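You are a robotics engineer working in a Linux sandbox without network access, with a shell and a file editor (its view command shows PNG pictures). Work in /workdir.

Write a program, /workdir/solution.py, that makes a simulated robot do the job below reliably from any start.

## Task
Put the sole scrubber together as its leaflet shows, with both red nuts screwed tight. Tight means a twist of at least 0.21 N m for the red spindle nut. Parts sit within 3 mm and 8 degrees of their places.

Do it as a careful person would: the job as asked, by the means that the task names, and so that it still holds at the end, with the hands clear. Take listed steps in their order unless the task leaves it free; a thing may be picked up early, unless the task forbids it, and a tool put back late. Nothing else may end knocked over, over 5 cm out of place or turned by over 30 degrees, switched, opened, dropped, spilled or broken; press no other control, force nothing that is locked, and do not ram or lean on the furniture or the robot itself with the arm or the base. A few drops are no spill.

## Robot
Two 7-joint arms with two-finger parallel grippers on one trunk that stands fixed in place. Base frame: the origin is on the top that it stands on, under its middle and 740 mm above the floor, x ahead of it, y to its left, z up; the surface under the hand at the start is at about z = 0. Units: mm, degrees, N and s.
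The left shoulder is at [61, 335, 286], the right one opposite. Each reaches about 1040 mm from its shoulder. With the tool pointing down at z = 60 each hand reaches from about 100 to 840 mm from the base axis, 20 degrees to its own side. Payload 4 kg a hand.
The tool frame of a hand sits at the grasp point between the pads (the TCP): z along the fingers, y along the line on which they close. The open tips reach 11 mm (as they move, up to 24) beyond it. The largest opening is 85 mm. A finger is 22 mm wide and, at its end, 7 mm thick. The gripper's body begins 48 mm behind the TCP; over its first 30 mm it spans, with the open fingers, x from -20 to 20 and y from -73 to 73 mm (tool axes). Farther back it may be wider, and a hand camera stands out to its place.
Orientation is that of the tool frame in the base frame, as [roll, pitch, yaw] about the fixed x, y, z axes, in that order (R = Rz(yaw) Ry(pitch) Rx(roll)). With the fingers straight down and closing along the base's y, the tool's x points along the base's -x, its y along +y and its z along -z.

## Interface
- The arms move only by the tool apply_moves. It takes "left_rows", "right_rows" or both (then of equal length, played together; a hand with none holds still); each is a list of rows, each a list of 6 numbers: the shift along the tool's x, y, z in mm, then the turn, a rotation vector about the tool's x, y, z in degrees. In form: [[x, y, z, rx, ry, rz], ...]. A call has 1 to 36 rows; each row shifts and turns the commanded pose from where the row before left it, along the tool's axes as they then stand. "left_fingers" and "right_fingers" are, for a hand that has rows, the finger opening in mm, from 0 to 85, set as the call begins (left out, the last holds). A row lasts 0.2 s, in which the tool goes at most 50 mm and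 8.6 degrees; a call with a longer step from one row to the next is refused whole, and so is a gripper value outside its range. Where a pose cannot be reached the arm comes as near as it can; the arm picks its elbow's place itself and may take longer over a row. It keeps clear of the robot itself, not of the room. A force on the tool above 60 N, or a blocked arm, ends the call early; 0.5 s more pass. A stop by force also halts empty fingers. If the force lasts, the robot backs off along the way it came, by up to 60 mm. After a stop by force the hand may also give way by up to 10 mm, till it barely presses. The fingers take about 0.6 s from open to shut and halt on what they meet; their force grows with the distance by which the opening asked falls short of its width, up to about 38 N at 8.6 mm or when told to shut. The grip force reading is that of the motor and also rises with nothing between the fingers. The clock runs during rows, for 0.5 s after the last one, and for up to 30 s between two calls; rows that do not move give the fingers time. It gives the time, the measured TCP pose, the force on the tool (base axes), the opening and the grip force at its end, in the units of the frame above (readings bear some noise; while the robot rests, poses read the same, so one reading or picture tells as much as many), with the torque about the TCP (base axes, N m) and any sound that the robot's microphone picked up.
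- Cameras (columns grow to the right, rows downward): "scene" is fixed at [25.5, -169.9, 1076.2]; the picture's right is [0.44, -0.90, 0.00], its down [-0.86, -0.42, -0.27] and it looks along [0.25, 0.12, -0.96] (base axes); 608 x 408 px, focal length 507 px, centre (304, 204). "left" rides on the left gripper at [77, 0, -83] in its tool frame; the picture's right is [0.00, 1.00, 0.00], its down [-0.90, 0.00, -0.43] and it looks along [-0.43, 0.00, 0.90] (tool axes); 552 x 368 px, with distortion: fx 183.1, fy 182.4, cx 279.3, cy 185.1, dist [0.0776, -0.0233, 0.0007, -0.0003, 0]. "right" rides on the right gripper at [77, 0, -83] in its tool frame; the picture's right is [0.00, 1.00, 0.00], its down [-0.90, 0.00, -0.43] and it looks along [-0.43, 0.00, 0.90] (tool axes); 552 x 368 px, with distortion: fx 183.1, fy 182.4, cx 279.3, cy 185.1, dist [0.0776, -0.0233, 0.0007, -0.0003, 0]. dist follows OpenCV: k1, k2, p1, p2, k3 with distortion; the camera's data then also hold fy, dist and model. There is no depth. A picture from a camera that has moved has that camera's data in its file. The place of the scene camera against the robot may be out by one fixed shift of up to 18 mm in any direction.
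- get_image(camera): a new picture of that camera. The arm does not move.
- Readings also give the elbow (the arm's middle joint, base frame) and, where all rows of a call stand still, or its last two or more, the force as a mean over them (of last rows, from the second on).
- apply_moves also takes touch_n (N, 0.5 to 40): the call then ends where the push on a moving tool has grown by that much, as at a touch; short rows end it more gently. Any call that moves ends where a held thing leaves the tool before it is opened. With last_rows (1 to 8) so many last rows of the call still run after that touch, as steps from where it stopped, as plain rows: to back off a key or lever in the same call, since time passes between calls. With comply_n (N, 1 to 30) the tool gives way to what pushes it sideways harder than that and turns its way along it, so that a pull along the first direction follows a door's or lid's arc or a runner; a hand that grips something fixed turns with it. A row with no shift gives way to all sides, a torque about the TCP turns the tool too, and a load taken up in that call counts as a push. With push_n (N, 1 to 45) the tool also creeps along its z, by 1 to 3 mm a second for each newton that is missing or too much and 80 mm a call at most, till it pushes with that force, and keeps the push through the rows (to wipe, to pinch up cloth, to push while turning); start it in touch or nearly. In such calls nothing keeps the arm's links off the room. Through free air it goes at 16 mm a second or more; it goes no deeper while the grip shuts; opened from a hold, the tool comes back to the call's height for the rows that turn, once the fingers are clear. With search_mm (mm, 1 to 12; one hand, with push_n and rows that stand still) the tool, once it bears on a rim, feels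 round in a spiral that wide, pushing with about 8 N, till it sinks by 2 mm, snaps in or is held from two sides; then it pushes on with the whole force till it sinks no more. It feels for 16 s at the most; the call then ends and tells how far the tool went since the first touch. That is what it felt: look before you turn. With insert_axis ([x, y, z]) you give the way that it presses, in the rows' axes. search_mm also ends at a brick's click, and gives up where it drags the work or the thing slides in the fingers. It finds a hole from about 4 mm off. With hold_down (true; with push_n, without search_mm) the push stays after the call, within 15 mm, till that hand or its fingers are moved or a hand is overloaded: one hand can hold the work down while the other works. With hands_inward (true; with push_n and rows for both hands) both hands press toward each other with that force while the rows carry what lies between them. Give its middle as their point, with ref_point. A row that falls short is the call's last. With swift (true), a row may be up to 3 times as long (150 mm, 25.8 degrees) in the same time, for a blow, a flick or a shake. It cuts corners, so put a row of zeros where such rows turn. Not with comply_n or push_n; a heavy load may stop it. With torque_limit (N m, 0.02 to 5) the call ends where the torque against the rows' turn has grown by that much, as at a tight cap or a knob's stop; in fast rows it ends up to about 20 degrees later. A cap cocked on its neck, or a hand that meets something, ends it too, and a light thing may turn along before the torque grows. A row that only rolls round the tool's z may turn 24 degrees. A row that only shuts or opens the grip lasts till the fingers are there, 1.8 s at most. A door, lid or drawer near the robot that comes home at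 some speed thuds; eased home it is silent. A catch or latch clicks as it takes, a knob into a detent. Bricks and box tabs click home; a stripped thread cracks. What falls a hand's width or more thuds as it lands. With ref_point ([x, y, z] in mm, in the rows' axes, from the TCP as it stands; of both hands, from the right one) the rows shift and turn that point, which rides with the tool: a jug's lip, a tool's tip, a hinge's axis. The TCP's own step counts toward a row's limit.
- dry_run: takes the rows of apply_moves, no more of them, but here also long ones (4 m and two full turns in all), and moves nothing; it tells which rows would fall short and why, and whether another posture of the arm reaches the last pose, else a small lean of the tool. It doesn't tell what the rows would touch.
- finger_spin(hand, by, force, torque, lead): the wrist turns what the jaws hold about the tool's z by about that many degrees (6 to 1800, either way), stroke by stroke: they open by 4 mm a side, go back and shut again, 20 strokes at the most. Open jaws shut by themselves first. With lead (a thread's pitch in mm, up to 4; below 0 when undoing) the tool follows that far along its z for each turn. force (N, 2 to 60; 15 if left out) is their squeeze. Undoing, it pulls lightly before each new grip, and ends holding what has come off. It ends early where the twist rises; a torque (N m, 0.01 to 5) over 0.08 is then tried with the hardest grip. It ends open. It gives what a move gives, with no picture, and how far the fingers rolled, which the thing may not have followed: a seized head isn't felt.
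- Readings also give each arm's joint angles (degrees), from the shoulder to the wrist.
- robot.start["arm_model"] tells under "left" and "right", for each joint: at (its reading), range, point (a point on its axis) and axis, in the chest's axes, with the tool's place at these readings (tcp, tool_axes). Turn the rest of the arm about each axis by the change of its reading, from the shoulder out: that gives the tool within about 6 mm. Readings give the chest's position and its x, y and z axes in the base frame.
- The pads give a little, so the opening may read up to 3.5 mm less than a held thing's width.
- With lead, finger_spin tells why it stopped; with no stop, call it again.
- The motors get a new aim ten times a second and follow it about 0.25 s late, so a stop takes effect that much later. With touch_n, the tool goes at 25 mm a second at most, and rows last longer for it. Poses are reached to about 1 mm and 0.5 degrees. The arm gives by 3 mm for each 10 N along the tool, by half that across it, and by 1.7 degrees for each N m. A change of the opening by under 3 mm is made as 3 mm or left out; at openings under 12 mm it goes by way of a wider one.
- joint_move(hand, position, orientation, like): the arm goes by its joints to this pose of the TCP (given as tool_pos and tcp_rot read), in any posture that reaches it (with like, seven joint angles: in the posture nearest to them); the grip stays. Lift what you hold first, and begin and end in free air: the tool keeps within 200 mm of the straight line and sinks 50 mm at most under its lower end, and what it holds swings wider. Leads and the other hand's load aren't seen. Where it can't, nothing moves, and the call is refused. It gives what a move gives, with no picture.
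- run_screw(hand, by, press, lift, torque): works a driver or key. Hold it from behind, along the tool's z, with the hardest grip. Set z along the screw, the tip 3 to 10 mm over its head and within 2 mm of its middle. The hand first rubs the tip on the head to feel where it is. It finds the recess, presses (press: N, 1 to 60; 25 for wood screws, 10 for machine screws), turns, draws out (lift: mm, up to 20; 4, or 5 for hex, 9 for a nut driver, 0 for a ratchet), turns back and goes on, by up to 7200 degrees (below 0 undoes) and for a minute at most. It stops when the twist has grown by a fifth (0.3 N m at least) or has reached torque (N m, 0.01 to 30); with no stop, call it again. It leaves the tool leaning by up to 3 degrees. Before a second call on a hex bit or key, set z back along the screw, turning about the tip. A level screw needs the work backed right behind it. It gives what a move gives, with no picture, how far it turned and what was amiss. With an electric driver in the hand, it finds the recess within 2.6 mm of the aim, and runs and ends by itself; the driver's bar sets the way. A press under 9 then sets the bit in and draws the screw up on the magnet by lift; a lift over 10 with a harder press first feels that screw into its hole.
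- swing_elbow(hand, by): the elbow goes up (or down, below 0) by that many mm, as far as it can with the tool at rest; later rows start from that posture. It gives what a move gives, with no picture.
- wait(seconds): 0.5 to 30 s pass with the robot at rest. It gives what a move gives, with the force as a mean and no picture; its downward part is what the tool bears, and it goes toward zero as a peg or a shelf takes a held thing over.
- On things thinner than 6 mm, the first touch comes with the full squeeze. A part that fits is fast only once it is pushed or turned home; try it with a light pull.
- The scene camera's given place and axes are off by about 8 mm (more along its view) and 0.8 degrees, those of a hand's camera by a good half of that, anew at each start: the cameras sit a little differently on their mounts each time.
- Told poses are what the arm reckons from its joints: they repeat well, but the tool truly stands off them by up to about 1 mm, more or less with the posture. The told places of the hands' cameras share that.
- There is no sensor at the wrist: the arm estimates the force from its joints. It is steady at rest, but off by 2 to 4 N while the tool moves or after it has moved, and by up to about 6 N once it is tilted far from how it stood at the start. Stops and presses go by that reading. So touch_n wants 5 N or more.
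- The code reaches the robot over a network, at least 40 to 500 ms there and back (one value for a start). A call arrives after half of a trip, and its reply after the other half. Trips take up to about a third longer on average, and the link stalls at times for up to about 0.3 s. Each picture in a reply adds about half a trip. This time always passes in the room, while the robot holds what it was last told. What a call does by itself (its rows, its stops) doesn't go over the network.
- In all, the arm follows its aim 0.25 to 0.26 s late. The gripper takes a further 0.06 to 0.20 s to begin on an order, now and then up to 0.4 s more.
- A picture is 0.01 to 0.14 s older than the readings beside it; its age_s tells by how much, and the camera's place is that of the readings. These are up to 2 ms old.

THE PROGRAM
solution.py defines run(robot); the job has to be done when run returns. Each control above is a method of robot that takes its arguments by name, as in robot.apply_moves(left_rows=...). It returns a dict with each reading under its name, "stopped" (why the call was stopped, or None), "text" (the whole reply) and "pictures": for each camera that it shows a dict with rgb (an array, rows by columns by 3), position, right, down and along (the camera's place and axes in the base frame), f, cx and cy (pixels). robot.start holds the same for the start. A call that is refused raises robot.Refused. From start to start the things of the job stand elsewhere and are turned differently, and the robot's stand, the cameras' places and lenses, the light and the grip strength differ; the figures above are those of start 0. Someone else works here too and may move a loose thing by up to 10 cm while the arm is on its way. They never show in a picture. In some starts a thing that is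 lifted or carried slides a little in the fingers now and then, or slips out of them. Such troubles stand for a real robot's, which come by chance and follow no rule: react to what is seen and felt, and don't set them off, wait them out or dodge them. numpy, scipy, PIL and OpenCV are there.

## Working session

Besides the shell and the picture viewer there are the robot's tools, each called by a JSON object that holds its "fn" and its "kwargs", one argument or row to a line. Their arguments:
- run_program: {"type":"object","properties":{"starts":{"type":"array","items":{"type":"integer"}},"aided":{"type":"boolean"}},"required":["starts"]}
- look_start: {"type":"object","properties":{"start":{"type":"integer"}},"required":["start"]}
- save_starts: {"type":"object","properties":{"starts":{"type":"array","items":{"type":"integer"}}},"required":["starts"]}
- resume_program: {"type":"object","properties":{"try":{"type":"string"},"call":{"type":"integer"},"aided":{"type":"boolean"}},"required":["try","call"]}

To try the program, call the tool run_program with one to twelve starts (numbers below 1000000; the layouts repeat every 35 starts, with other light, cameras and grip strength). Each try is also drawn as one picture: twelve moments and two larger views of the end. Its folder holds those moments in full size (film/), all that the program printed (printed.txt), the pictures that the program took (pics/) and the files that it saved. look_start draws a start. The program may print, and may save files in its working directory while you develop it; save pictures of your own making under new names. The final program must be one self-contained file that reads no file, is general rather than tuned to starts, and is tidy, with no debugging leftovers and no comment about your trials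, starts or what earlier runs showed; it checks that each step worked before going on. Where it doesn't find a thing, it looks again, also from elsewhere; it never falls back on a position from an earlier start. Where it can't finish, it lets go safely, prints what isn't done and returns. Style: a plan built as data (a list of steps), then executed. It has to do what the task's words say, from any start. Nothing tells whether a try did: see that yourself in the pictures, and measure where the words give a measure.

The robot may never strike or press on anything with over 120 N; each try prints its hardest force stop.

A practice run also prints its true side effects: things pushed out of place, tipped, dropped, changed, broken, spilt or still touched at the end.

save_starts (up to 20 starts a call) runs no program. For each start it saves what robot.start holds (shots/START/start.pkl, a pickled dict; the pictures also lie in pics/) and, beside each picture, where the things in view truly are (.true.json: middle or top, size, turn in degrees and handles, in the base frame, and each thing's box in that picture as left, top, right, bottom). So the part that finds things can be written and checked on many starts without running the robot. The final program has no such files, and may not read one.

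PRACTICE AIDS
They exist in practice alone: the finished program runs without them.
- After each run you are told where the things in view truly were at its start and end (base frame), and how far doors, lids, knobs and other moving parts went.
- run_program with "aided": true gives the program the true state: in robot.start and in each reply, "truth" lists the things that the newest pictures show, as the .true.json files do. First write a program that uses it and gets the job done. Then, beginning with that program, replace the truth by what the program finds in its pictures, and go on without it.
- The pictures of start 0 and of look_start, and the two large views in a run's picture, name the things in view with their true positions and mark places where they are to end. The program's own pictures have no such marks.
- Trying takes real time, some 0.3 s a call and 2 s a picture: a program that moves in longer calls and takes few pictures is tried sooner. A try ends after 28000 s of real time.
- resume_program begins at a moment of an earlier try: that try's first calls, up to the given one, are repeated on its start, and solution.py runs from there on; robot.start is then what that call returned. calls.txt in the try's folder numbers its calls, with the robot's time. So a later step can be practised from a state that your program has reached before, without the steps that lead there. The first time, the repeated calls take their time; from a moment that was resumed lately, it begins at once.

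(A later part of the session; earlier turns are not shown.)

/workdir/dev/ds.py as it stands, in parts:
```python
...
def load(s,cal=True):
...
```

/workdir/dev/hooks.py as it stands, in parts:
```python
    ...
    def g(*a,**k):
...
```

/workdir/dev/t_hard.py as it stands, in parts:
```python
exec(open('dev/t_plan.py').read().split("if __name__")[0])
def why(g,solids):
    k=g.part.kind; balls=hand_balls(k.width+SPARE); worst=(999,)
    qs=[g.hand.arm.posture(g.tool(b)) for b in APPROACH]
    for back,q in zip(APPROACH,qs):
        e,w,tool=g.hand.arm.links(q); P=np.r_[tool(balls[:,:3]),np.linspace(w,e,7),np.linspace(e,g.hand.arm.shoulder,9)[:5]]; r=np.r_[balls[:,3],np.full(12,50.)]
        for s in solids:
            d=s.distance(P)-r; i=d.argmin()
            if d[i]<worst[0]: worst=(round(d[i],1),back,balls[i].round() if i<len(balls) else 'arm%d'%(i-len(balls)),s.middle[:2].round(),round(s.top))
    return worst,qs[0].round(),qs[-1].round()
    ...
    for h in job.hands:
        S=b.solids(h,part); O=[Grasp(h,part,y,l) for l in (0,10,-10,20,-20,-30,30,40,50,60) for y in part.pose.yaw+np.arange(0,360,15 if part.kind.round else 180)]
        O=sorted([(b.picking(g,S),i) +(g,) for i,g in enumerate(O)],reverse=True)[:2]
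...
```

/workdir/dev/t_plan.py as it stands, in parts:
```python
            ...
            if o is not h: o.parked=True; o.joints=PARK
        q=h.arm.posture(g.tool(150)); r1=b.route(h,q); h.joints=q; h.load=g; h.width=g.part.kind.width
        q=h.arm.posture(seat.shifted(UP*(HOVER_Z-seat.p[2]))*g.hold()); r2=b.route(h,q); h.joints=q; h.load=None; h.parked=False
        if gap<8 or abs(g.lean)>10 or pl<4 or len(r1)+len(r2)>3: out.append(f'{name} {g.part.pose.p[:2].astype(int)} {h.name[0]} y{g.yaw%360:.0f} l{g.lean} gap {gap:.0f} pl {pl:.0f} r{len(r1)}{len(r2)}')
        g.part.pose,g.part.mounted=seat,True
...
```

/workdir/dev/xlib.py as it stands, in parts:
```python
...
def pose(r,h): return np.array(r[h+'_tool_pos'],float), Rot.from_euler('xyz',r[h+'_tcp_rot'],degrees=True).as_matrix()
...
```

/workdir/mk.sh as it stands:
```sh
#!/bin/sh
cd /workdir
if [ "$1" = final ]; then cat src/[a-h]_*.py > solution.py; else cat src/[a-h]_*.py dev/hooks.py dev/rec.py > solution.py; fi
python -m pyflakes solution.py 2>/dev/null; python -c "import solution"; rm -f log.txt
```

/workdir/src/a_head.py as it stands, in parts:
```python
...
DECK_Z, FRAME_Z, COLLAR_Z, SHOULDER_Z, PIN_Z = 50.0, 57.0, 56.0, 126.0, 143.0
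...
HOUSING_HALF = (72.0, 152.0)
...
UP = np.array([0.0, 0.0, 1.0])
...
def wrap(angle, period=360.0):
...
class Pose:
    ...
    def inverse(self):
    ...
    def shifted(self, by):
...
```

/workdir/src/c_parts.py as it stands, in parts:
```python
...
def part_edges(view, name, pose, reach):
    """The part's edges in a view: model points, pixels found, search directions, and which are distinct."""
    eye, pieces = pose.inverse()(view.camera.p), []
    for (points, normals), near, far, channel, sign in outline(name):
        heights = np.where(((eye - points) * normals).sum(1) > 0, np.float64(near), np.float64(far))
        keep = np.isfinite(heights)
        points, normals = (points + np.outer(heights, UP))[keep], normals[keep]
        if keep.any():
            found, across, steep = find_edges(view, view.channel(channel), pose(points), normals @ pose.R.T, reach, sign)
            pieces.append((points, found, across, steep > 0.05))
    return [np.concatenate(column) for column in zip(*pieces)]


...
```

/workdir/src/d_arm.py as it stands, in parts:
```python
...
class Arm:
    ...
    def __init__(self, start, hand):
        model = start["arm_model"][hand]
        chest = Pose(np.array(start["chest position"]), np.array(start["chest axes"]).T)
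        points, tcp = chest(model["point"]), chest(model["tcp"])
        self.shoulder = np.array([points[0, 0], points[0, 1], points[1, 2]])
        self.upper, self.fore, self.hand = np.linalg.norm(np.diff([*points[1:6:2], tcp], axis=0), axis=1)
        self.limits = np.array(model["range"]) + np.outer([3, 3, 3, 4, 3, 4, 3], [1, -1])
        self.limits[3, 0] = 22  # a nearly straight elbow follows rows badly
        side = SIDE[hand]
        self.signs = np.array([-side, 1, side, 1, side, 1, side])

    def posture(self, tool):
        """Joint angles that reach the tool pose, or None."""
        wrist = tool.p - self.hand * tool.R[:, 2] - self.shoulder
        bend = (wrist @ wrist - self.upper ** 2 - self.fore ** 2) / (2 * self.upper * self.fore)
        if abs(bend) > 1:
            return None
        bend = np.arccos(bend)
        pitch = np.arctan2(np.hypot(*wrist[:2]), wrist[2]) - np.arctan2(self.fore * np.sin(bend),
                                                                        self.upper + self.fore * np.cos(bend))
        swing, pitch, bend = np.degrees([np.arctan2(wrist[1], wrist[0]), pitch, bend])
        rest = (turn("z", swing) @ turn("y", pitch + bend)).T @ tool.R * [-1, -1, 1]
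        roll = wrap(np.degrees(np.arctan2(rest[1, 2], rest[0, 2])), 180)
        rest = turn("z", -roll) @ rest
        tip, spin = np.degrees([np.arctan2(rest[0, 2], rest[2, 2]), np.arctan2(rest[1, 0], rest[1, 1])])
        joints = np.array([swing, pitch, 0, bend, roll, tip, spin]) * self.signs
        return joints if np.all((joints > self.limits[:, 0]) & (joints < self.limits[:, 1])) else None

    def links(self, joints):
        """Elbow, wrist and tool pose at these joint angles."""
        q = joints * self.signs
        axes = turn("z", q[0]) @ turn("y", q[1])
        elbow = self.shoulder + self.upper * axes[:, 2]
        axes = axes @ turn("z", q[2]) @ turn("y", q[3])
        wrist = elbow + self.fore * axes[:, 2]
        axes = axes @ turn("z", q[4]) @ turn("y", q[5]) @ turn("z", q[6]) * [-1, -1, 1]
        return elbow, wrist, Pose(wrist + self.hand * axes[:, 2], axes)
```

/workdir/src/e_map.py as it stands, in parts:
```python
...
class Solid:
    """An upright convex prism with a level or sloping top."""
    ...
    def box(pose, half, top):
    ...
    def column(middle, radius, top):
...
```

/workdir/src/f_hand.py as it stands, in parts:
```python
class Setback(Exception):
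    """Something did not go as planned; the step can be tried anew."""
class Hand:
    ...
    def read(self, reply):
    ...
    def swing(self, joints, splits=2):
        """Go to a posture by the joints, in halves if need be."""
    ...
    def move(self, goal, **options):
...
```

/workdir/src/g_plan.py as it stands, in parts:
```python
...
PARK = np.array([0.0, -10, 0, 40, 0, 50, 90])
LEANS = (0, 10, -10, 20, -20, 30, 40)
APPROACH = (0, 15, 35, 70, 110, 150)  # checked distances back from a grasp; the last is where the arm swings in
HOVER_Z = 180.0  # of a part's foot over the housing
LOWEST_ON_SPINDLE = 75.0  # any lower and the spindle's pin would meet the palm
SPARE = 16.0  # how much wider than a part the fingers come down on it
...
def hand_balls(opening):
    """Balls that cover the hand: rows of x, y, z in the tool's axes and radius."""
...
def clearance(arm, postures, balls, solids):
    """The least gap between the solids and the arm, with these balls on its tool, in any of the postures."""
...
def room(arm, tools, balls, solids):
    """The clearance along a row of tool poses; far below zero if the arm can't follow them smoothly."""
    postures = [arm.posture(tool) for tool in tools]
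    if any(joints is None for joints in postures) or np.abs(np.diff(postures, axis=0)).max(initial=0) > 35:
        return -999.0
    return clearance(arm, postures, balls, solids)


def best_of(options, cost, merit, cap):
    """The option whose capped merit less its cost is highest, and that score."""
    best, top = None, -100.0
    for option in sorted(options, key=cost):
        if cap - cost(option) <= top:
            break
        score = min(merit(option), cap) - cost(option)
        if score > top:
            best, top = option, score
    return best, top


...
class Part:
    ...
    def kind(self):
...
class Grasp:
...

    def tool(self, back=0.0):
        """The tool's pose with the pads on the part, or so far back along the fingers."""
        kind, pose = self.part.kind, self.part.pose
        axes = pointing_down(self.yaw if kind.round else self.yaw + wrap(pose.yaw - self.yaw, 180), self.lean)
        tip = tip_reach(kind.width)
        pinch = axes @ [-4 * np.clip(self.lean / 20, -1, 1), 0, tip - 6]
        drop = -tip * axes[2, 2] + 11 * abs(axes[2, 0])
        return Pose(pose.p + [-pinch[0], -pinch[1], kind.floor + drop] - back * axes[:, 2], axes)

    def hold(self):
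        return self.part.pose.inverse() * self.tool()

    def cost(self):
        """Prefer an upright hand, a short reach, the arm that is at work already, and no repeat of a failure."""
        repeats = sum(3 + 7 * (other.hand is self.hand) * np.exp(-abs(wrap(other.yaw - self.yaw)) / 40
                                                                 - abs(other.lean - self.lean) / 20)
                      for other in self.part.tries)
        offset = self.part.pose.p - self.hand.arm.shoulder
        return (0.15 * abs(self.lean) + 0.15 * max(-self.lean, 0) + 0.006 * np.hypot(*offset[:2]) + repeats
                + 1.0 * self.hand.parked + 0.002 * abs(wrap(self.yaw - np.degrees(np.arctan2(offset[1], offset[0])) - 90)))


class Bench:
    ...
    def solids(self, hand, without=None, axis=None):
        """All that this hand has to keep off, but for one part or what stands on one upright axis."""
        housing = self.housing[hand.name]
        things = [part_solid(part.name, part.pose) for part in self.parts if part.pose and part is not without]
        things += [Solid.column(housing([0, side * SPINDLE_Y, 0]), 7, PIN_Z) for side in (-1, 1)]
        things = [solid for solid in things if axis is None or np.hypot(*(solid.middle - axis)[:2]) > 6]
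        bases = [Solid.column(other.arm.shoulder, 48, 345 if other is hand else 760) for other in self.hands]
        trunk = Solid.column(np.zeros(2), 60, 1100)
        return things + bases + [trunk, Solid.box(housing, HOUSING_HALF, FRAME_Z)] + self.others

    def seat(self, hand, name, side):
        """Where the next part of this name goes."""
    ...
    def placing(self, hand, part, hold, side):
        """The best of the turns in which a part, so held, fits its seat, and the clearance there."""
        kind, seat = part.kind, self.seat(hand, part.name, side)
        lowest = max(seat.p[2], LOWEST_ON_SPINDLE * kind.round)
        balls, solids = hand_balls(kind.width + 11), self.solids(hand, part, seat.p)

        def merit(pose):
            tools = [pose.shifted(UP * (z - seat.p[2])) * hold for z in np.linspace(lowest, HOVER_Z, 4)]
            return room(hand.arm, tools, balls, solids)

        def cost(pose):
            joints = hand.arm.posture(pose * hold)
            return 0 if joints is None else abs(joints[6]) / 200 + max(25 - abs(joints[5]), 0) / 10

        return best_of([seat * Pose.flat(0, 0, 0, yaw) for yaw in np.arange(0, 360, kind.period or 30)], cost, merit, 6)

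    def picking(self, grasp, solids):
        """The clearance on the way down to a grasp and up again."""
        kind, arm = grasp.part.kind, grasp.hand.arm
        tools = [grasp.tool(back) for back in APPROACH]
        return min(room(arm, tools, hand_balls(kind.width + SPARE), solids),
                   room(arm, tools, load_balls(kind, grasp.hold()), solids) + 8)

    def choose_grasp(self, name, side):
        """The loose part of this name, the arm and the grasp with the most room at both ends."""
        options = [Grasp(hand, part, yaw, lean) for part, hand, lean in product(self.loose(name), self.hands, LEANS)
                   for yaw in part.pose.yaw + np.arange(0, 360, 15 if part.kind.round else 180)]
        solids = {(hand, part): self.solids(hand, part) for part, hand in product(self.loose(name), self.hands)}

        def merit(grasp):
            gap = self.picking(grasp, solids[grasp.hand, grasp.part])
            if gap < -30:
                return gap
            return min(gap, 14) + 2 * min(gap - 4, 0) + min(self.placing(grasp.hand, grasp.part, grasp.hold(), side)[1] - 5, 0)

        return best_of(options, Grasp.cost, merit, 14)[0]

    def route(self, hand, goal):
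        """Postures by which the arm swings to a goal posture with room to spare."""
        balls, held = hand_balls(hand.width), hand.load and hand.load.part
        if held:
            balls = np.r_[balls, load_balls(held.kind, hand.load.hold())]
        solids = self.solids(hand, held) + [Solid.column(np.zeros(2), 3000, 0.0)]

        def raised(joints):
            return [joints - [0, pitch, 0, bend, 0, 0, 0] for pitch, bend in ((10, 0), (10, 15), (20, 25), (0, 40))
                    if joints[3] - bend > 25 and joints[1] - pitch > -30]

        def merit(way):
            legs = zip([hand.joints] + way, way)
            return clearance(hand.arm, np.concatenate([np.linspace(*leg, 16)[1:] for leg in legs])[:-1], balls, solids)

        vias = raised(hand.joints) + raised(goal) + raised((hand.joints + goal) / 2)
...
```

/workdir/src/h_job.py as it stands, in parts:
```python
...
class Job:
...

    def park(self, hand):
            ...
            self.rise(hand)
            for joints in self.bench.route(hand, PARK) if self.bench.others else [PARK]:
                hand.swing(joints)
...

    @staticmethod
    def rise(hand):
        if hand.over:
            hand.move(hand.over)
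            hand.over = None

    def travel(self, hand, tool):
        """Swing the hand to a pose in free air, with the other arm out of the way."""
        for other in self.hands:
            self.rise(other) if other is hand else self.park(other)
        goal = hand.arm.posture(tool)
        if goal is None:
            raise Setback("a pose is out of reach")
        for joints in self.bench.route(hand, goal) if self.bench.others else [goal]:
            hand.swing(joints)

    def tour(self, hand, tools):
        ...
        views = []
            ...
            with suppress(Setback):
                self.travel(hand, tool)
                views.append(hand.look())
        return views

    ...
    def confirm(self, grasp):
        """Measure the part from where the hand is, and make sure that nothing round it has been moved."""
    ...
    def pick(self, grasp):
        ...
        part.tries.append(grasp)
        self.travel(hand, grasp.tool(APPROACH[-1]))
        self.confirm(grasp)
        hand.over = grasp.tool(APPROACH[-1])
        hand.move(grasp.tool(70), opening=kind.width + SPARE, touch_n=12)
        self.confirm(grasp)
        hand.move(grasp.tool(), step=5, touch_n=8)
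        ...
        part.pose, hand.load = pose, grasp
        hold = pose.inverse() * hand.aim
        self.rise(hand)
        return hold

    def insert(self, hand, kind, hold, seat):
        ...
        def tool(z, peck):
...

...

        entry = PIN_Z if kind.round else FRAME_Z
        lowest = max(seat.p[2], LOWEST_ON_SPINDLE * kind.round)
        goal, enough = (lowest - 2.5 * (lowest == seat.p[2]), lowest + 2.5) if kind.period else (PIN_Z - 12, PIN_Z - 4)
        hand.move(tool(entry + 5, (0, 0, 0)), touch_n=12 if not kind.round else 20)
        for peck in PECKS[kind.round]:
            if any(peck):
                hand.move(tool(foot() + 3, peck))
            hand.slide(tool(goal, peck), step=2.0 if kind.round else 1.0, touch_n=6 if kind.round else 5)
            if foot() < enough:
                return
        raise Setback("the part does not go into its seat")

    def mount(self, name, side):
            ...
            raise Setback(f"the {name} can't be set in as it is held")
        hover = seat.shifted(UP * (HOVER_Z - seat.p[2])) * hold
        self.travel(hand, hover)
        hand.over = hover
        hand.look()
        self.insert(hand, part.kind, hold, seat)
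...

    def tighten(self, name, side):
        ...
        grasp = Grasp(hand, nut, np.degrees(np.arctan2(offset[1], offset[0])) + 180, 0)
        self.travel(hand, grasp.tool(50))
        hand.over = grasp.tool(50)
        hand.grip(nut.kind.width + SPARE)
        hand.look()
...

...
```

View /workdir/viz/m1.png

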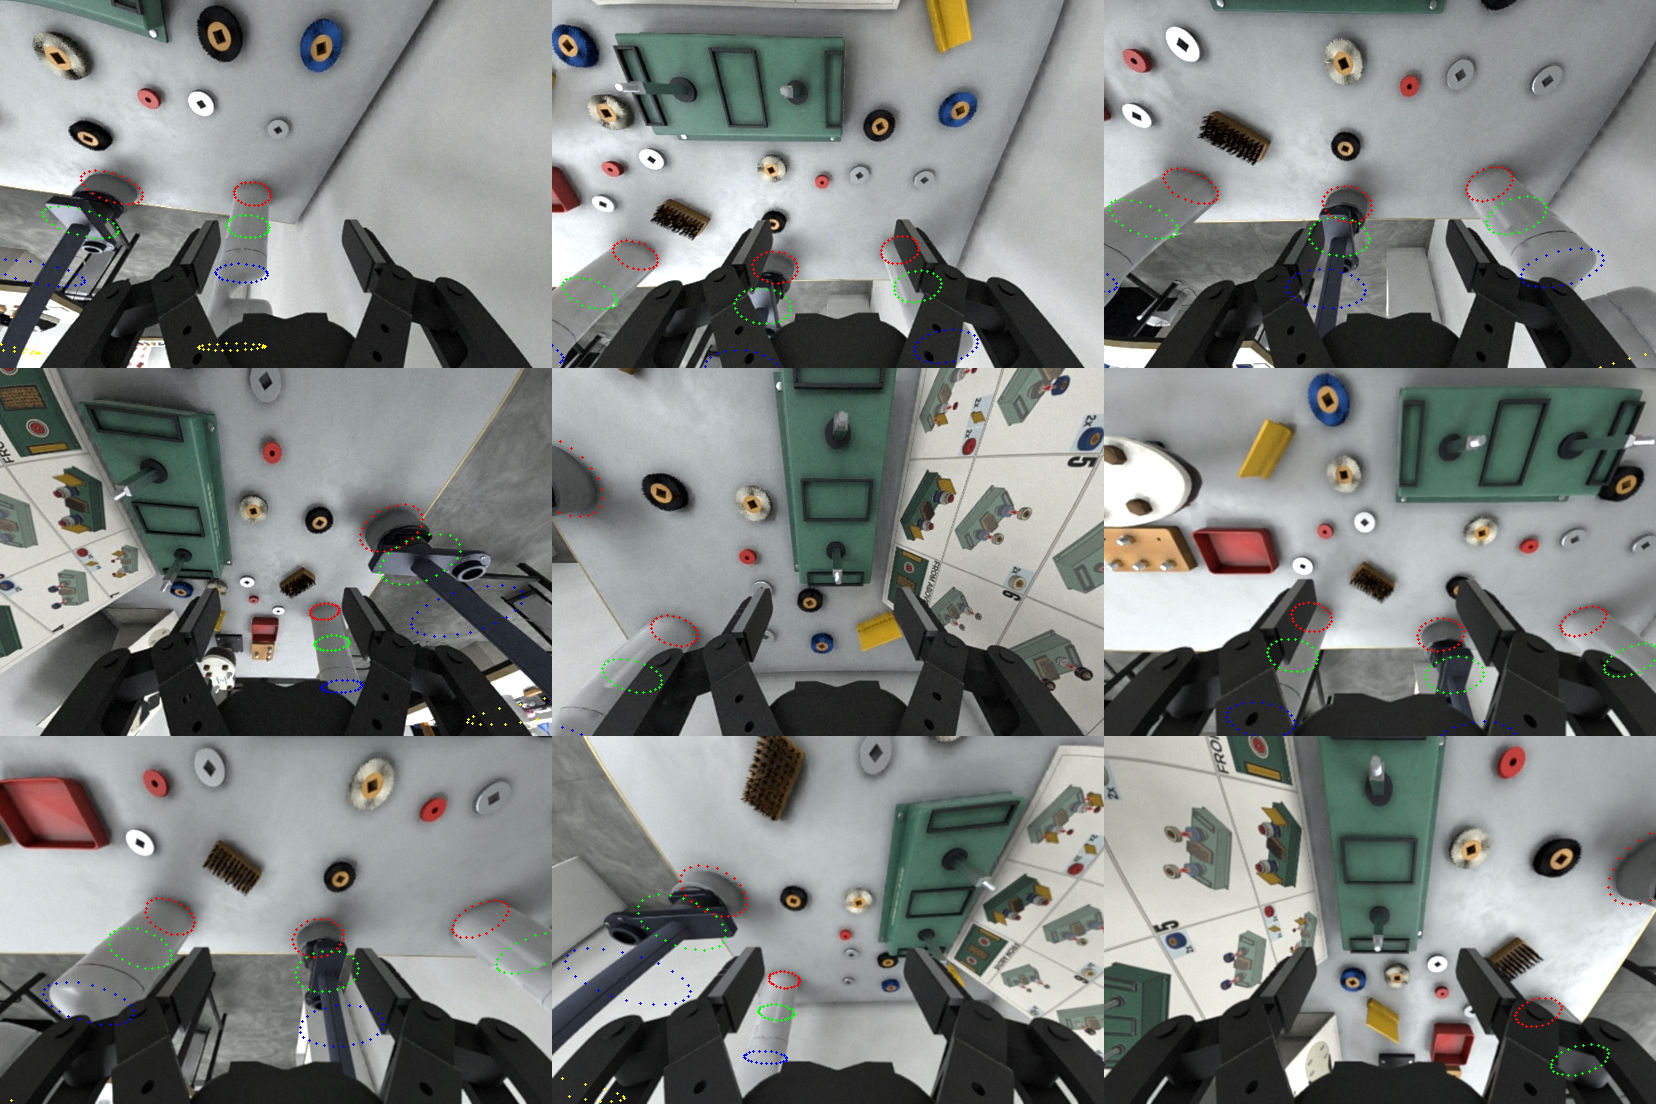

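View /workdir/runs/012_start8/film.png

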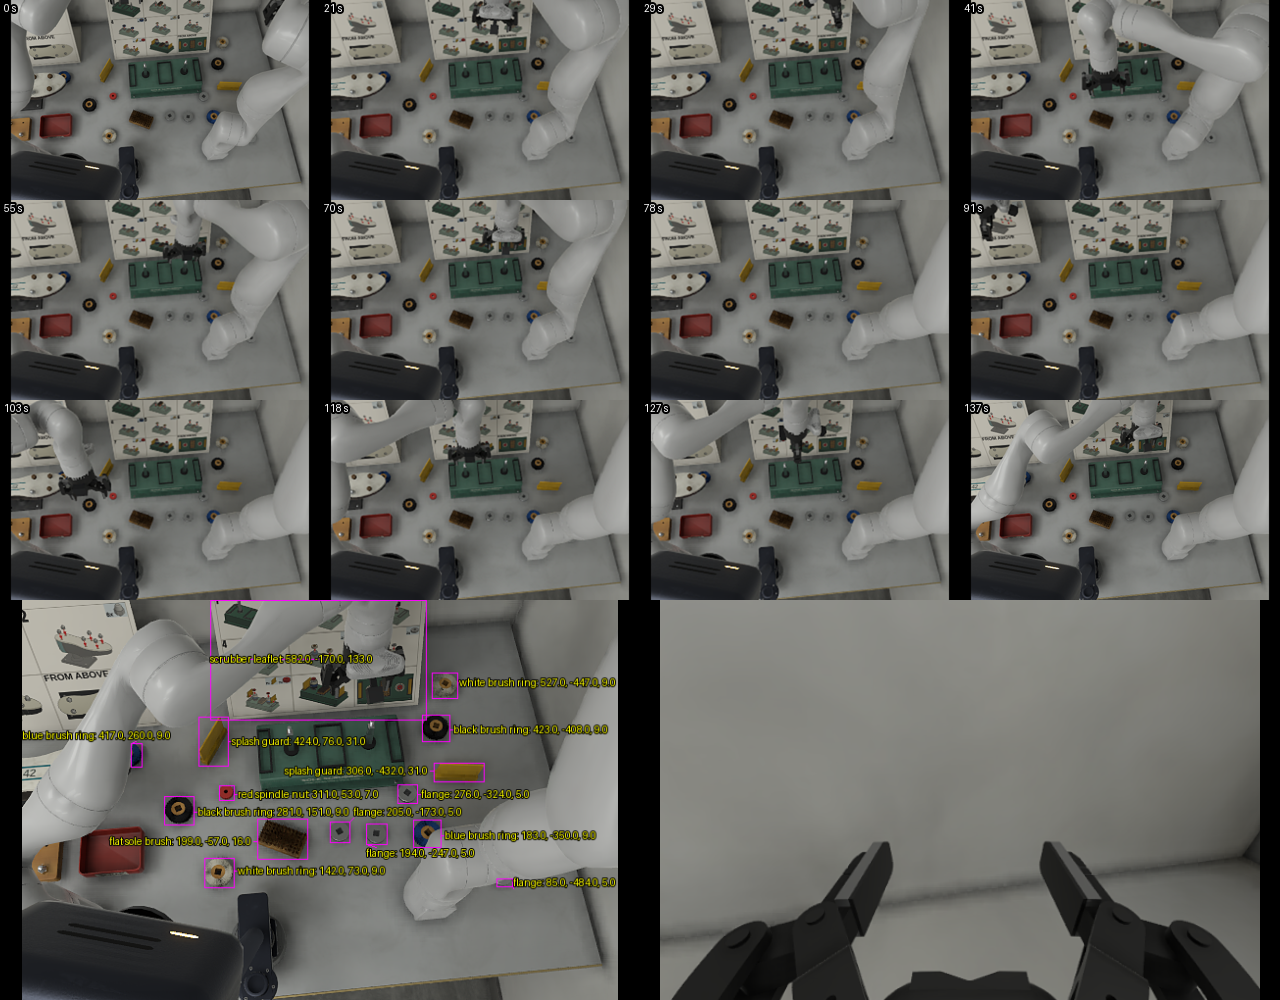

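```bash
cd /workdir && python - <<'E'
s=open('src/d_arm.py').read()
s=s.replace('''    def posture(self, tool):
        """Joint angles that reach the tool pose, or None."""''','''    def posture(self, tool, roll_near=0.0):
        """Joint angles that reach the tool pose, or None; of the wrist's two ways, the one nearer to this roll."""''')
s=s.replace('''        roll = wrap(np.degrees(np.arctan2(rest[1, 2], rest[0, 2])), 180)
''','''        near = roll_near * self.signs[4]
        roll = near + wrap(np.degrees(np.arctan2(rest[1, 2], rest[0, 2])) - near, 180)
''')
s=s.replace('''    def links(self, joints):''','''    def follow(self, tools):
        """Postures that go smoothly through a row of tool poses, or None."""
        for roll in (0.0, 130.0, -130.0):
            postures = [self.posture(tools[0], roll)]
            while postures[-1] is not None and len(postures) < len(tools):
                postures.append(self.posture(tools[len(postures)], postures[-1][4]))
            if postures[-1] is not None and np.abs(np.diff(postures, axis=0)).max(initial=0) < 35:
                return postures
        return None

    def links(self, joints):''')
s=s.replace("np.outer([3, 3, 3, 4, 3, 4, 3], [1, -1])","np.outer([5, 3, 3, 4, 5, 4, 7], [1, -1])")
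open('src/d_arm.py','w').write(s)

s=open('src/g_plan.py').read()
s=s.replace('''LEANS = (0, 10, -10, 20, -20, 30, 40)
APPROACH = (0, 15, 35, 70, 110, 150)  # checked distances back from a grasp; the last is where the arm swings in
''','''LEANS = range(-40, 61, 10)
APPROACH = (150, 110, 70, 35, 0)  # heights over a grasp; the first is where the arm swings in
''')
s=s.replace('''    postures = [arm.posture(tool) for tool in tools]
    if any(joints is None for joints in postures) or np.abs(np.diff(postures, axis=0)).max(initial=0) > 35:
        return -999.0
    return clearance(arm, postures, balls, solids)''','''    postures = arm.follow(tools)
    return clearance(arm, postures, balls, solids) if postures else -999.0''')
s=s.replace('''    def tool(self, back=0.0):
        """The tool's pose with the pads on the part, or so far back along the fingers."""''','''    def tool(self, above=0.0):
        """The tool's pose with the pads on the part, or so far above that."""''')
s=s.replace("kind.floor + drop] - back * axes[:, 2], axes)","kind.floor + drop + above], axes)")
s=s.replace('''    def hold(self):''','''    def descent(self):
        return [self.tool(above) for above in APPROACH]

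    def hold(self):''')
s=s.replace('''        trunk = Solid.column(np.zeros(2), 60, 1100)
        return things + bases + [trunk, Solid.box(housing, HOUSING_HALF, FRAME_Z)] + self.others''','''        trunk = [Solid.column(np.zeros(2), 60, 135), Solid.column(np.zeros(2), 32, 1100)]
        return things + bases + trunk + [Solid.box(housing, HOUSING_HALF, FRAME_Z)] + self.others''')
s=s.replace('''        lowest = max(seat.p[2], LOWEST_ON_SPINDLE * kind.round)
        balls, solids = hand_balls(kind.width + 11), self.solids(hand, part, seat.p)

        def merit(pose):
            tools = [pose.shifted(UP * (z - seat.p[2])) * hold for z in np.linspace(lowest, HOVER_Z, 4)]
            return room(hand.arm, tools, balls, solids)

        def cost(pose):
            joints = hand.arm.posture(pose * hold)
            return 0 if joints is None else abs(joints[6]) / 200 + max(25 - abs(joints[5]), 0) / 10
''','''        balls, solids = hand_balls(kind.width + 11), self.solids(hand, part, seat.p)

        def merit(pose):
            return room(hand.arm, lowering(kind, pose, hold), balls, solids)

        def cost(pose):
            return awkwardness(hand.arm, pose * hold)
''')
s=s.replace('''def best_of(''','''def awkwardness(arm, tool):
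    """Grows where the wrist is nearly straight, turned over or near the end of its spin."""
    postures = arm.follow([tool])
    if not postures:
        return 999.0
    roll, tip, spin = np.abs(postures[0][4:])
    return max(25 - tip, 0) / 8 + max(roll - 70, 0) / 40 + (spin / 150) ** 4


def lowering(kind, seat, hold):
    """Tool poses on the way from over the housing down to where a part is let go."""
    lowest = max(seat.p[2], LOWEST_ON_SPINDLE * kind.round)
    return [seat.shifted(UP * (z - seat.p[2])) * hold for z in np.linspace(HOVER_Z, lowest, 4)]


def best_of(''')
i=s.index('    def picking('); j=s.index('    def choose_grasp')
s=s[:i]+'''    @staticmethod
    def picking(grasp, solids):
        return room(grasp.hand.arm, grasp.descent(), hand_balls(grasp.part.kind.width + SPARE), solids)

'''+s[j:]
s=s.replace('''                + 1.0 * self.hand.parked + 0.002 * abs(wrap(self.yaw - np.degrees(np.arctan2(offset[1], offset[0])) - 90)))''','''                + 1.0 * self.hand.parked + awkwardness(self.hand.arm, self.tool()))''')
s=s.replace('''    best, top = None, -100.0
    for option in sorted(options, key=cost):
        if cap - cost(option) <= top:
            break
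        score = min(merit(option), cap) - cost(option)
''','''    best, top = None, -100.0
    for price, option in sorted(((cost(option), option) for option in options), key=lambda pair: pair[0]):
        if cap - price <= top:
            break
        score = min(merit(option), cap) - price
''')
s=s.replace("np.arange(0, 360, 15 if part.kind.round else 180)","np.arange(0, 360, 10 if part.kind.round else 180)")
open('src/g_plan.py','w').write(s)

s=open('src/h_job.py').read()
s=s.replace('''    def travel(self, hand, tool):
        """Swing the hand to a pose in free air, with the other arm out of the way."""
        for other in self.hands:
            self.rise(other) if other is hand else self.park(other)
        goal = hand.arm.posture(tool)
        if goal is None:
            raise Setback("a pose is out of reach")
        for joints in self.bench.route(hand, goal) if self.bench.others else [goal]:
            hand.swing(joints)
''','''    def travel(self, hand, tools):
        """Swing the hand through free air to the first of these poses, in a posture that leads on to the others."""
        postures = hand.arm.follow(tools)
        if not postures:
            raise Setback("a pose is out of reach")
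        self.rise(hand)
        for other in self.hands:
            if other is not hand:
                self.park(other)
        for joints in self.bench.route(hand, postures[0]):
            hand.swing(joints)
        hand.over = hand.aim if len(tools) > 1 else None
''')
s=s.replace("self.bench.route(hand, PARK) if self.bench.others else [PARK]","self.bench.route(hand, PARK)")
s=s.replace("self.travel(hand, tool)\n","self.travel(hand, [tool])\n")
s=s.replace('''        self.travel(hand, grasp.tool(APPROACH[-1]))
        self.confirm(grasp)
        hand.over = grasp.tool(APPROACH[-1])
        hand.move(grasp.tool(70), opening=kind.width + SPARE, touch_n=12)
''','''        self.travel(hand, grasp.descent())
        self.confirm(grasp)
        hand.move(grasp.tool(50), opening=kind.width + SPARE, touch_n=12)
''')
s=s.replace('''        hold = pose.inverse() * hand.aim
        self.rise(hand)''','''        hold = pose.inverse() * hand.aim
        hand.over = hand.aim.shifted(UP * APPROACH[0])
        self.rise(hand)''')
s=s.replace('''        hover = seat.shifted(UP * (HOVER_Z - seat.p[2])) * hold
        self.travel(hand, hover)
        hand.over = hover
''','''        self.travel(hand, lowering(part.kind, seat, hold))
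''')
s=s.replace('''        self.travel(hand, grasp.tool(50))
        hand.over = grasp.tool(50)
''','''        self.travel(hand, [grasp.tool(50), grasp.tool()])
''')
s=s.replace('''                self.travel(hand, grasp.tool(APPROACH[-1]))
                hand.over = hand.aim
''','''                self.travel(hand, grasp.descent())
''')
open('src/h_job.py','w').write(s)
s=open('src/g_plan.py').read()
s=s.replace('''        balls, held = hand_balls(hand.width), hand.load and hand.load.part
''','''        if not self.others:  # the survey keeps high above the bench
            return [goal]
        balls, held = hand_balls(hand.width), hand.load and hand.load.part
''')
open('src/g_plan.py','w').write(s)
s=open('dev/t_plan.py').read()
s=s.replace("h.arm.posture(g.tool(150))","h.arm.follow(g.descent())[0]").replace("h.arm.posture(seat.shifted(UP*(HOVER_Z-seat.p[2]))*g.hold())","h.arm.follow(lowering(g.part.kind,seat,g.hold()))[0]")
s=s.replace("if gap<8 or abs(g.lean)>10 or pl<4 or len(r1)+len(r2)>3","if gap<8 or abs(g.lean)>20 or pl<1 or len(r1)+len(r2)>4")
open('dev/t_plan.py','w').write(s)
s=open('dev/t_hard.py').read()
s=s.replace("qs=[g.hand.arm.posture(g.tool(b)) for b in APPROACH]","qs=g.hand.arm.follow(g.descent())").replace("(0,10,-10,20,-20,-30,30,40,50,60)","LEANS").replace("360,15","360,10")
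open('dev/t_hard.py','w').write(s)
E
(python dev/t_plan.py 0 1 2 3 4 5 6 7 8 9 > /tmp/a.txt & python dev/t_plan.py 10 11 12 13 14 15 16 17 18 19 > /tmp/b.txt; wait); cat /tmp/a.txt /tmp/b.txt; python dev/t_hard.py "[(18,(619,219)),(8,(85,-484)),(8,(79,-410)),(19,(103,131)),(19,(132,-414))]" | sed 's/np.float64//g;s/array//g'
```

```text
0 2s 
1 3s 
2 6s flange [ 435 -166] r y122 l0 gap 5 pl 6 r11 | nut [ 562 -257] r y124 l0 gap 17 pl 6 r23
3 4s flange [ 485 -230] r y136 l0 gap 7 pl 6 r21
4 3s brush [209 -91] l y92 l10 gap 8 pl 6 r11
5 3s 
6 2s 
7 4s black ring [567 179] l y277 l-10 gap 2 pl 6 r32
8 3s flange [  85 -484] r y340 l30 gap 24 pl 5 r11 | nut [  79 -410] r y140 l-40 gap 10 pl 6 r11
9 4s blue ring [484 136] r y143 l50 gap 15 pl 5 r12
10 3s guard [625 269] l y174 l40 gap 3 pl 4 r23
11 3s 
12 3s 
13 4s white ring [400 395] l y92 l-20 gap 5 pl 6 r12
14 2s 
15 4s 
16 2s 
17 4s guard [579 198] l y313 l-10 gap 5 pl 3 r22
18 4s blue ring [ 572 -430] r y171 l0 gap 42 pl 6 r32 | white ring [619 219] l y213 l20 gap -5 pl 6 r32
19 2s guard [ 132 -414] r y354 l60 gap 44 pl 6 r12
== 18 white ring [619. 219.   0.] -47 [((-297.0), (152.0), (481.0)), ((267.0), (636.0), (473.0))]
   right 213 20 -5 ((-5.4), 0, ([  0.,  45., -85.,  22.]), ([570., -43.]), -789) [ 46.  60.  -0.  35.   5.  66. -15.] [ 46.  68.  -0.  45.   6.  47. -17.]
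   right 23 -20 -8 ((-8.4), 0, ([  0.,  51., -55.,  21.]), ([591., 505.]), -643) [ 48.  62.  -0.  31.   9.  69. 153.] [ 48.  69.  -0.  43.  11.  50. 150.]
   left 213 20 -5 ((-5.4), 0, ([  0.,  45., -85.,  22.]), ([570., -43.]), -789) [ 20.  34.   0.  89.  22.  47. -66.] [ 20.  48.   0.  96.  35.  29. -82.]
   left 33 -10 -7 ((-6.6), 70, ([  0.,  51., -55.,  21.]), ([591., 505.]), -643) [ 15.  37.   0.  80.   9.  57. 127.] [ 15.  49.   0.  88.  13.  37. 122.]
== 8 flange [  85. -484.    0.] -160 
   right 0 40 47 ((47.3), 0, ([  0., -45., -85.,  22.]), ([ 271., -590.]), 62) [ -34.   17.   -0.  134. -157.  -66.   17.] [ -34.   46.   -0.  138. -143.  -36.   -4.]
   right 350 40 47 ((46.6), 0, ([   0.,    0., -130.,   46.]), ([ 271., -590.]), 62) [ -40.   19.   -0.  130. -160.  -68.   16.] [ -40.   46.   -0.  135. -150.  -39.   -1.]
   left 50 30 22 ((22.0), 150, ([  0.,  45., -85.,  22.]), ([  60., -330.]), 760) [ 80.  68.   0.  23. -24.  71.  55.] [ 80.  75.   0.  34. -28.  54.  64.]
   left 230 -30 22 ((22.0), 150, ([  0., -45., -85.,  22.]), ([  60., -330.]), 760) [  80.   68.    0.   23.  -24.   71. -125.] [  80.   75.    0.   34.  -28.   54. -116.]
== 8 nut [  79. -410.    0.] 30 
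   right 140 -40 10 ((10.4), 0, ([ -8., -26.,  18.,   4.]), ([  60., -330.]), 345) [-50.  17.  -0. 133.   7.  70.   5.] [-50.  46.  -0. 139.  11.  36.  -1.]
   right 150 -40 7 ((6.7), 150, ([ -8., -26.,  18.,   4.]), ([  60., -330.]), 345) [-43.  16.  -0. 135.   9.  69.   7.] [-43.  46.  -0. 140.  14.  34.  -2.]
   left 20 60 -11 ((-10.9), 150, ([  5.,  40., -30.,  14.]), ([  60., -330.]), 760) [ 66.  72.   0.  34. -60.  85. 105.] [ 66.  86.   0.  30. -61.  81. 114.]
   left 20 50 -14 ((-14.5), 150, ([  5.,  40., -30.,  14.]), ([  60., -330.]), 760) [ 69.  69.   0.  32. -50.  84.  99.] [ 69.  80.   0.  34. -52.  76. 110.]
== 19 brush [103. 131.   0.] 77 
   right 257 -20 16 ((16.2), 150, 'arm5', ([0., 0.]), 1100) [83. 42. -0. 71. -2. 87. -6.] [83. 53. -0. 79. -2. 68. -5.]
   right 257 -10 12 ((12.4), 150, 'arm4', ([0., 0.]), 1100) [84. 34. -0. 83. -1. 73. -6.] [84. 46. -0. 91. -2. 52. -6.]
   left 77 -20 -2 ((-1.6), 35, ([ 77.,   0., -92.,  26.]), ([-0.,  0.]), 135) [ 86.  11.   0. 123.   6.  65.  13.] [ 86.  34.   0. 133.  10.  33.   7.]
   left 77 -30 -16 ((-15.8), 70, 'arm1', ([0., 0.]), 1100) [ 89.  19.   0. 117.   7.  73.  10.] [ 89.  40.   0. 125.  10.  45.   5.]
== 19 guard [ 132. -414.    0.] -6 
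   right 354 60 44 ((44.1), 150, ([ 8., 14., 21.,  4.]), ([  60., -330.]), 345) [ -18.   32.   -0.  120. -170.  -88.    6.] [ -18.   55.   -0.  120. -169.  -65.    1.]
   right 174 -40 42 ((42.4), 150, ([ -8., -14.,  21.,   4.]), ([  60., -330.]), 345) [-21.  13.  -0. 127.  10.  79.  10.] [-21.  38.  -0. 135.  13.  46.   2.]
```

```bash
cd /workdir && ./mk.sh
```

```text
(no output)
```

{"fn": "run_program", "kwargs": {
  "starts": [0,1,8,19],
  "aided": true
}}

```text
start 0: the program ran to its end; ended at 1304 s after 441 calls; force stops 0; side effects: none; picture: runs/014_start0/film.png
truly, at the start (base frame, mm): black brush ring middle [160.0, -18.0, 9.0], turned 155.0 degrees; blue brush ring middle [486.0, 230.0, 9.0], turned -63.0 degrees; white brush ring middle [392.0, 217.0, 9.0], turned -172.0 degrees; flange middle [310.0, 187.0, 5.0], turned 133.0 degrees; flange middle [213.0, 321.0, 5.0], turned 146.0 degrees; splash guard middle [421.0, 327.0, 31.0], turned 48.0 degrees; black brush ring middle [375.0, -239.0, 9.0], turned 120.0 degrees; blue brush ring middle [399.0, -371.0, 9.0], turned -150.0 degrees; white brush ring middle [293.0, -33.0, 9.0], turned 20.0 degrees; flange middle [265.0, -346.0, 5.0], turned 140.0 degrees; flange middle [277.0, -210.0, 5.0], turned -52.0 degrees; splash guard middle [525.0, -307.0, 31.0], turned 119.0 degrees; flat sole brush middle [175.0, 174.0, 16.0], turned 141.0 degrees; red spindle nut middle [292.0, 264.0, 7.0], turned 159.0 degrees; red spindle nut middle [263.0, -132.0, 7.0], turned 14.0 degrees; scrubber leaflet middle [630.0, -35.0, 133.0], turned -90.0 degrees
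truly, at the end (base frame, mm): black brush ring middle [428.0, 60.0, 74.0], turned 88.0 degrees; blue brush ring middle [428.0, 60.0, 92.0], turned -90.0 degrees; white brush ring middle [428.0, 59.0, 110.0], turned 180.0 degrees; flange middle [428.0, -100.0, 123.0], turned 89.0 degrees; splash guard middle [428.0, -155.0, 81.0], turned -91.0 degrees; black brush ring middle [428.0, -100.0, 74.0], turned 90.0 degrees; blue brush ring middle [428.0, -100.0, 92.0], turned -91.0 degrees; white brush ring middle [428.0, -100.0, 110.0], turned 0.0 degrees; flange middle [428.0, 60.0, 123.0], turned 180.0 degrees; splash guard middle [429.0, 115.0, 81.0], turned -90.0 degrees; flat sole brush middle [428.0, -20.0, 66.0], turned 90.0 degrees; red spindle nut middle [428.0, 60.0, 135.0], turned 87.0 degrees; red spindle nut middle [428.0, -100.0, 135.0], turned -27.0 degrees
The sole scrubber is put together and both nuts are tight.

start 1: the program ran to its end; ended at 930 s after 370 calls; force stops 0; side effects: none; picture: runs/014_start1/film.png
truly, at the start (base frame, mm): black brush ring middle [411.0, 341.0, 9.0], turned -156.0 degrees; blue brush ring middle [520.0, 284.0, 9.0], turned -128.0 degrees; white brush ring middle [274.0, 167.0, 9.0], turned 42.0 degrees; flange middle [273.0, -83.0, 5.0], turned -71.0 degrees; splash guard middle [394.0, 219.0, 31.0], turned -46.0 degrees; black brush ring middle [597.0, -358.0, 9.0], turned -10.0 degrees; blue brush ring middle [357.0, -282.0, 9.0], turned -172.0 degrees; white brush ring middle [402.0, -403.0, 9.0], turned 93.0 degrees; flange middle [174.0, -130.0, 5.0], turned -111.0 degrees; flange middle [215.0, -14.0, 5.0], turned 107.0 degrees; splash guard middle [204.0, -239.0, 31.0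], turned -101.0 degrees; flat sole brush middle [455.0, -278.0, 16.0], turned 152.0 degrees; red spindle nut middle [322.0, 247.0, 7.0], turned 178.0 degrees; red spindle nut middle [312.0, -358.0, 7.0], turned 71.0 degrees; scrubber leaflet middle [627.0, -25.0, 133.0], turned -89.0 degrees; worn stud middle [412.0, 420.0, 133.0], turned -90.0 degrees
truly, at the end (base frame, mm): black brush ring middle [376.0, 427.0, 9.0], turned -156.0 degrees; blue brush ring middle [520.0, 284.0, 9.0], turned -128.0 degrees; white brush ring middle [274.0, 167.0, 9.0], turned 42.0 degrees; flange middle [428.0, 60.0, 61.0], turned -90.0 degrees; flange middle [176.0, 213.0, 5.0], turned 143.0 degrees; splash guard middle [394.0, 219.0, 31.0], turned -46.0 degrees; black brush ring middle [428.0, -101.0, 74.0], turned 90.0 degrees; blue brush ring middle [357.0, -282.0, 9.0], turned -172.0 degrees; white brush ring middle [402.0, -403.0, 9.0], turned 93.0 degrees; flange middle [174.0, -130.0, 5.0], turned -111.0 degrees; flange middle [428.0, -100.0, 61.0], turned 88.0 degrees; splash guard middle [204.0, -239.0, 31.0], turned -101.0 degrees; flat sole brush middle [428.0, -20.0, 66.0], turned 90.0 degrees; red spindle nut middle [322.0, 247.0, 7.0], turned 178.0 degrees; red spindle nut middle [312.0, -358.0, 7.0], turned 71.0 degrees
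Stopped, as no black ring was found within reach. Not done: [('mount', 'black ring', 1), ('mount', 'blue ring', -1), ('mount', 'blue ring', 1), ('mount', 'white ring', -1), ('mount', 'white ring', 1), ('mount', 'flange', -1), ('mount', 'flange', 1), ('mount', 'guard', -1), ('mount', 'guard', 1), ('mount', 'nut', -1), ('tighten', 'nut', -1), ('mount', 'nut', 1), ('tighten', 'nut', 1)]

start 8: the program ran to its end; ended at 1570 s after 613 calls; force stops 4, the hardest at 138 N; side effects: none; picture: runs/014_start8/film.png
truly, at the start (base frame, mm): black brush ring middle [281.0, 151.0, 9.0], turned -160.0 degrees; blue brush ring middle [417.0, 260.0, 9.0], turned -51.0 degrees; white brush ring middle [142.0, 73.0, 9.0], turned -106.0 degrees; flange middle [194.0, -247.0, 5.0], turned 165.0 degrees; flange middle [205.0, -173.0, 5.0], turned 116.0 degrees; splash guard middle [424.0, 76.0, 31.0], turned 61.0 degrees; black brush ring middle [423.0, -408.0, 9.0], turned -23.0 degrees; blue brush ring middle [183.0, -350.0, 9.0], turned -55.0 degrees; white brush ring middle [527.0, -447.0, 9.0], turned -40.0 degrees; flange middle [276.0, -324.0, 5.0], turned 137.0 degrees; flange middle [85.0, -484.0, 5.0], turned -160.0 degrees; splash guard middle [306.0, -432.0, 31.0], turned -7.0 degrees; flat sole brush middle [199.0, -57.0, 16.0], turned -26.0 degrees; red spindle nut middle [311.0, 53.0, 7.0], turned -170.0 degrees; scrubber leaflet middle [582.0, -170.0, 133.0], turned -90.0 degrees; worn stud middle [362.0, 270.0, 133.0], turned -90.0 degrees
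truly, at the end (base frame, mm): black brush ring middle [378.0, -250.0, 74.0], turned 180.0 degrees; blue brush ring middle [378.0, -90.0, 92.0], turned -90.0 degrees; white brush ring middle [378.0, -250.0, 110.0], turned 176.0 degrees; flange middle [378.0, -90.0, 61.0], turned 179.0 degrees; splash guard middle [378.0, -305.0, 81.0], turned 91.0 degrees; black brush ring middle [378.0, -90.0, 74.0], turned 0.0 degrees; blue brush ring middle [378.0, -250.0, 92.0], turned -89.0 degrees; white brush ring middle [378.0, -90.0, 110.0], turned 93.0 degrees; flange middle [378.0, -250.0, 124.0], turned 180.0 degrees; flange middle [378.0, -90.0, 124.0], turned -90.0 degrees; splash guard middle [364.0, -440.0, 7.0], turned 175.0 degrees; flat sole brush middle [379.0, -170.0, 66.0], turned 89.0 degrees; red spindle nut middle [311.0, 53.0, 7.0], turned -170.0 degrees
Stopped, as the tool did not arrive: stopped in row 7 (left hand): the force on the tool changed by as much as was asked; the commanded pose now lies on the row's line, as far along as the tool got. Not done: [('mount', 'guard', 1), ('mount', 'nut', -1), ('tighten', 'nut', -1), ('mount', 'nut', 1), ('tighten', 'nut', 1)]

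start 19: the program ran to its end; ended at 1076 s after 323 calls; force stops 0; side effects: none; picture: runs/014_start19/film.png
truly, at the start (base frame, mm): black brush ring middle [261.0, 130.0, 9.0], turned 8.0 degrees; blue brush ring middle [471.0, 85.0, 9.0], turned 174.0 degrees; white brush ring middle [489.0, 177.0, 9.0], turned 51.0 degrees; flange middle [126.0, -54.0, 5.0], turned -6.0 degrees; flange middle [259.0, 29.0, 5.0], turned -159.0 degrees; splash guard middle [288.0, -169.0, 31.0], turned -23.0 degrees; black brush ring middle [534.0, -475.0, 9.0], turned -26.0 degrees; blue brush ring middle [437.0, -454.0, 9.0], turned -20.0 degrees; white brush ring middle [123.0, -194.0, 9.0], turned -44.0 degrees; flange middle [388.0, -337.0, 5.0], turned -75.0 degrees; flange middle [321.0, -432.0, 5.0], turned -88.0 degrees; splash guard middle [132.0, -414.0, 31.0], turned -96.0 degrees; flat sole brush middle [103.0, 131.0, 16.0], turned -13.0 degrees; red spindle nut middle [306.0, -78.0, 7.0], turned 118.0 degrees; red spindle nut middle [474.0, -372.0, 7.0], turned 131.0 degrees; scrubber leaflet middle [619.0, -150.0, 133.0], turned -90.0 degrees
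truly, at the end (base frame, mm): black brush ring middle [428.0, -40.0, 74.0], turned 0.0 degrees; blue brush ring middle [428.0, -40.0, 92.0], turned 91.0 degrees; white brush ring middle [428.0, -200.0, 110.0], turned -1.0 degrees; splash guard middle [428.0, -255.0, 81.0], turned -90.0 degrees; black brush ring middle [428.0, -200.0, 74.0], turned 0.0 degrees; blue brush ring middle [428.0, -200.0, 92.0], turned 0.0 degrees; white brush ring middle [428.0, -40.0, 110.0], turned 90.0 degrees; flange middle [428.0, -200.0, 123.0], turned -1.0 degrees; flange middle [428.0, -40.0, 123.0], turned 0.0 degrees; splash guard middle [429.0, 15.0, 81.0], turned 90.0 degrees; flat sole brush middle [428.0, -120.0, 66.0], turned -90.0 degrees; red spindle nut middle [428.0, -40.0, 135.0], turned -39.0 degrees; red spindle nut middle [428.0, -200.0, 135.0], turned 126.0 degrees
The sole scrubber is put together and both nuts are tight.
```

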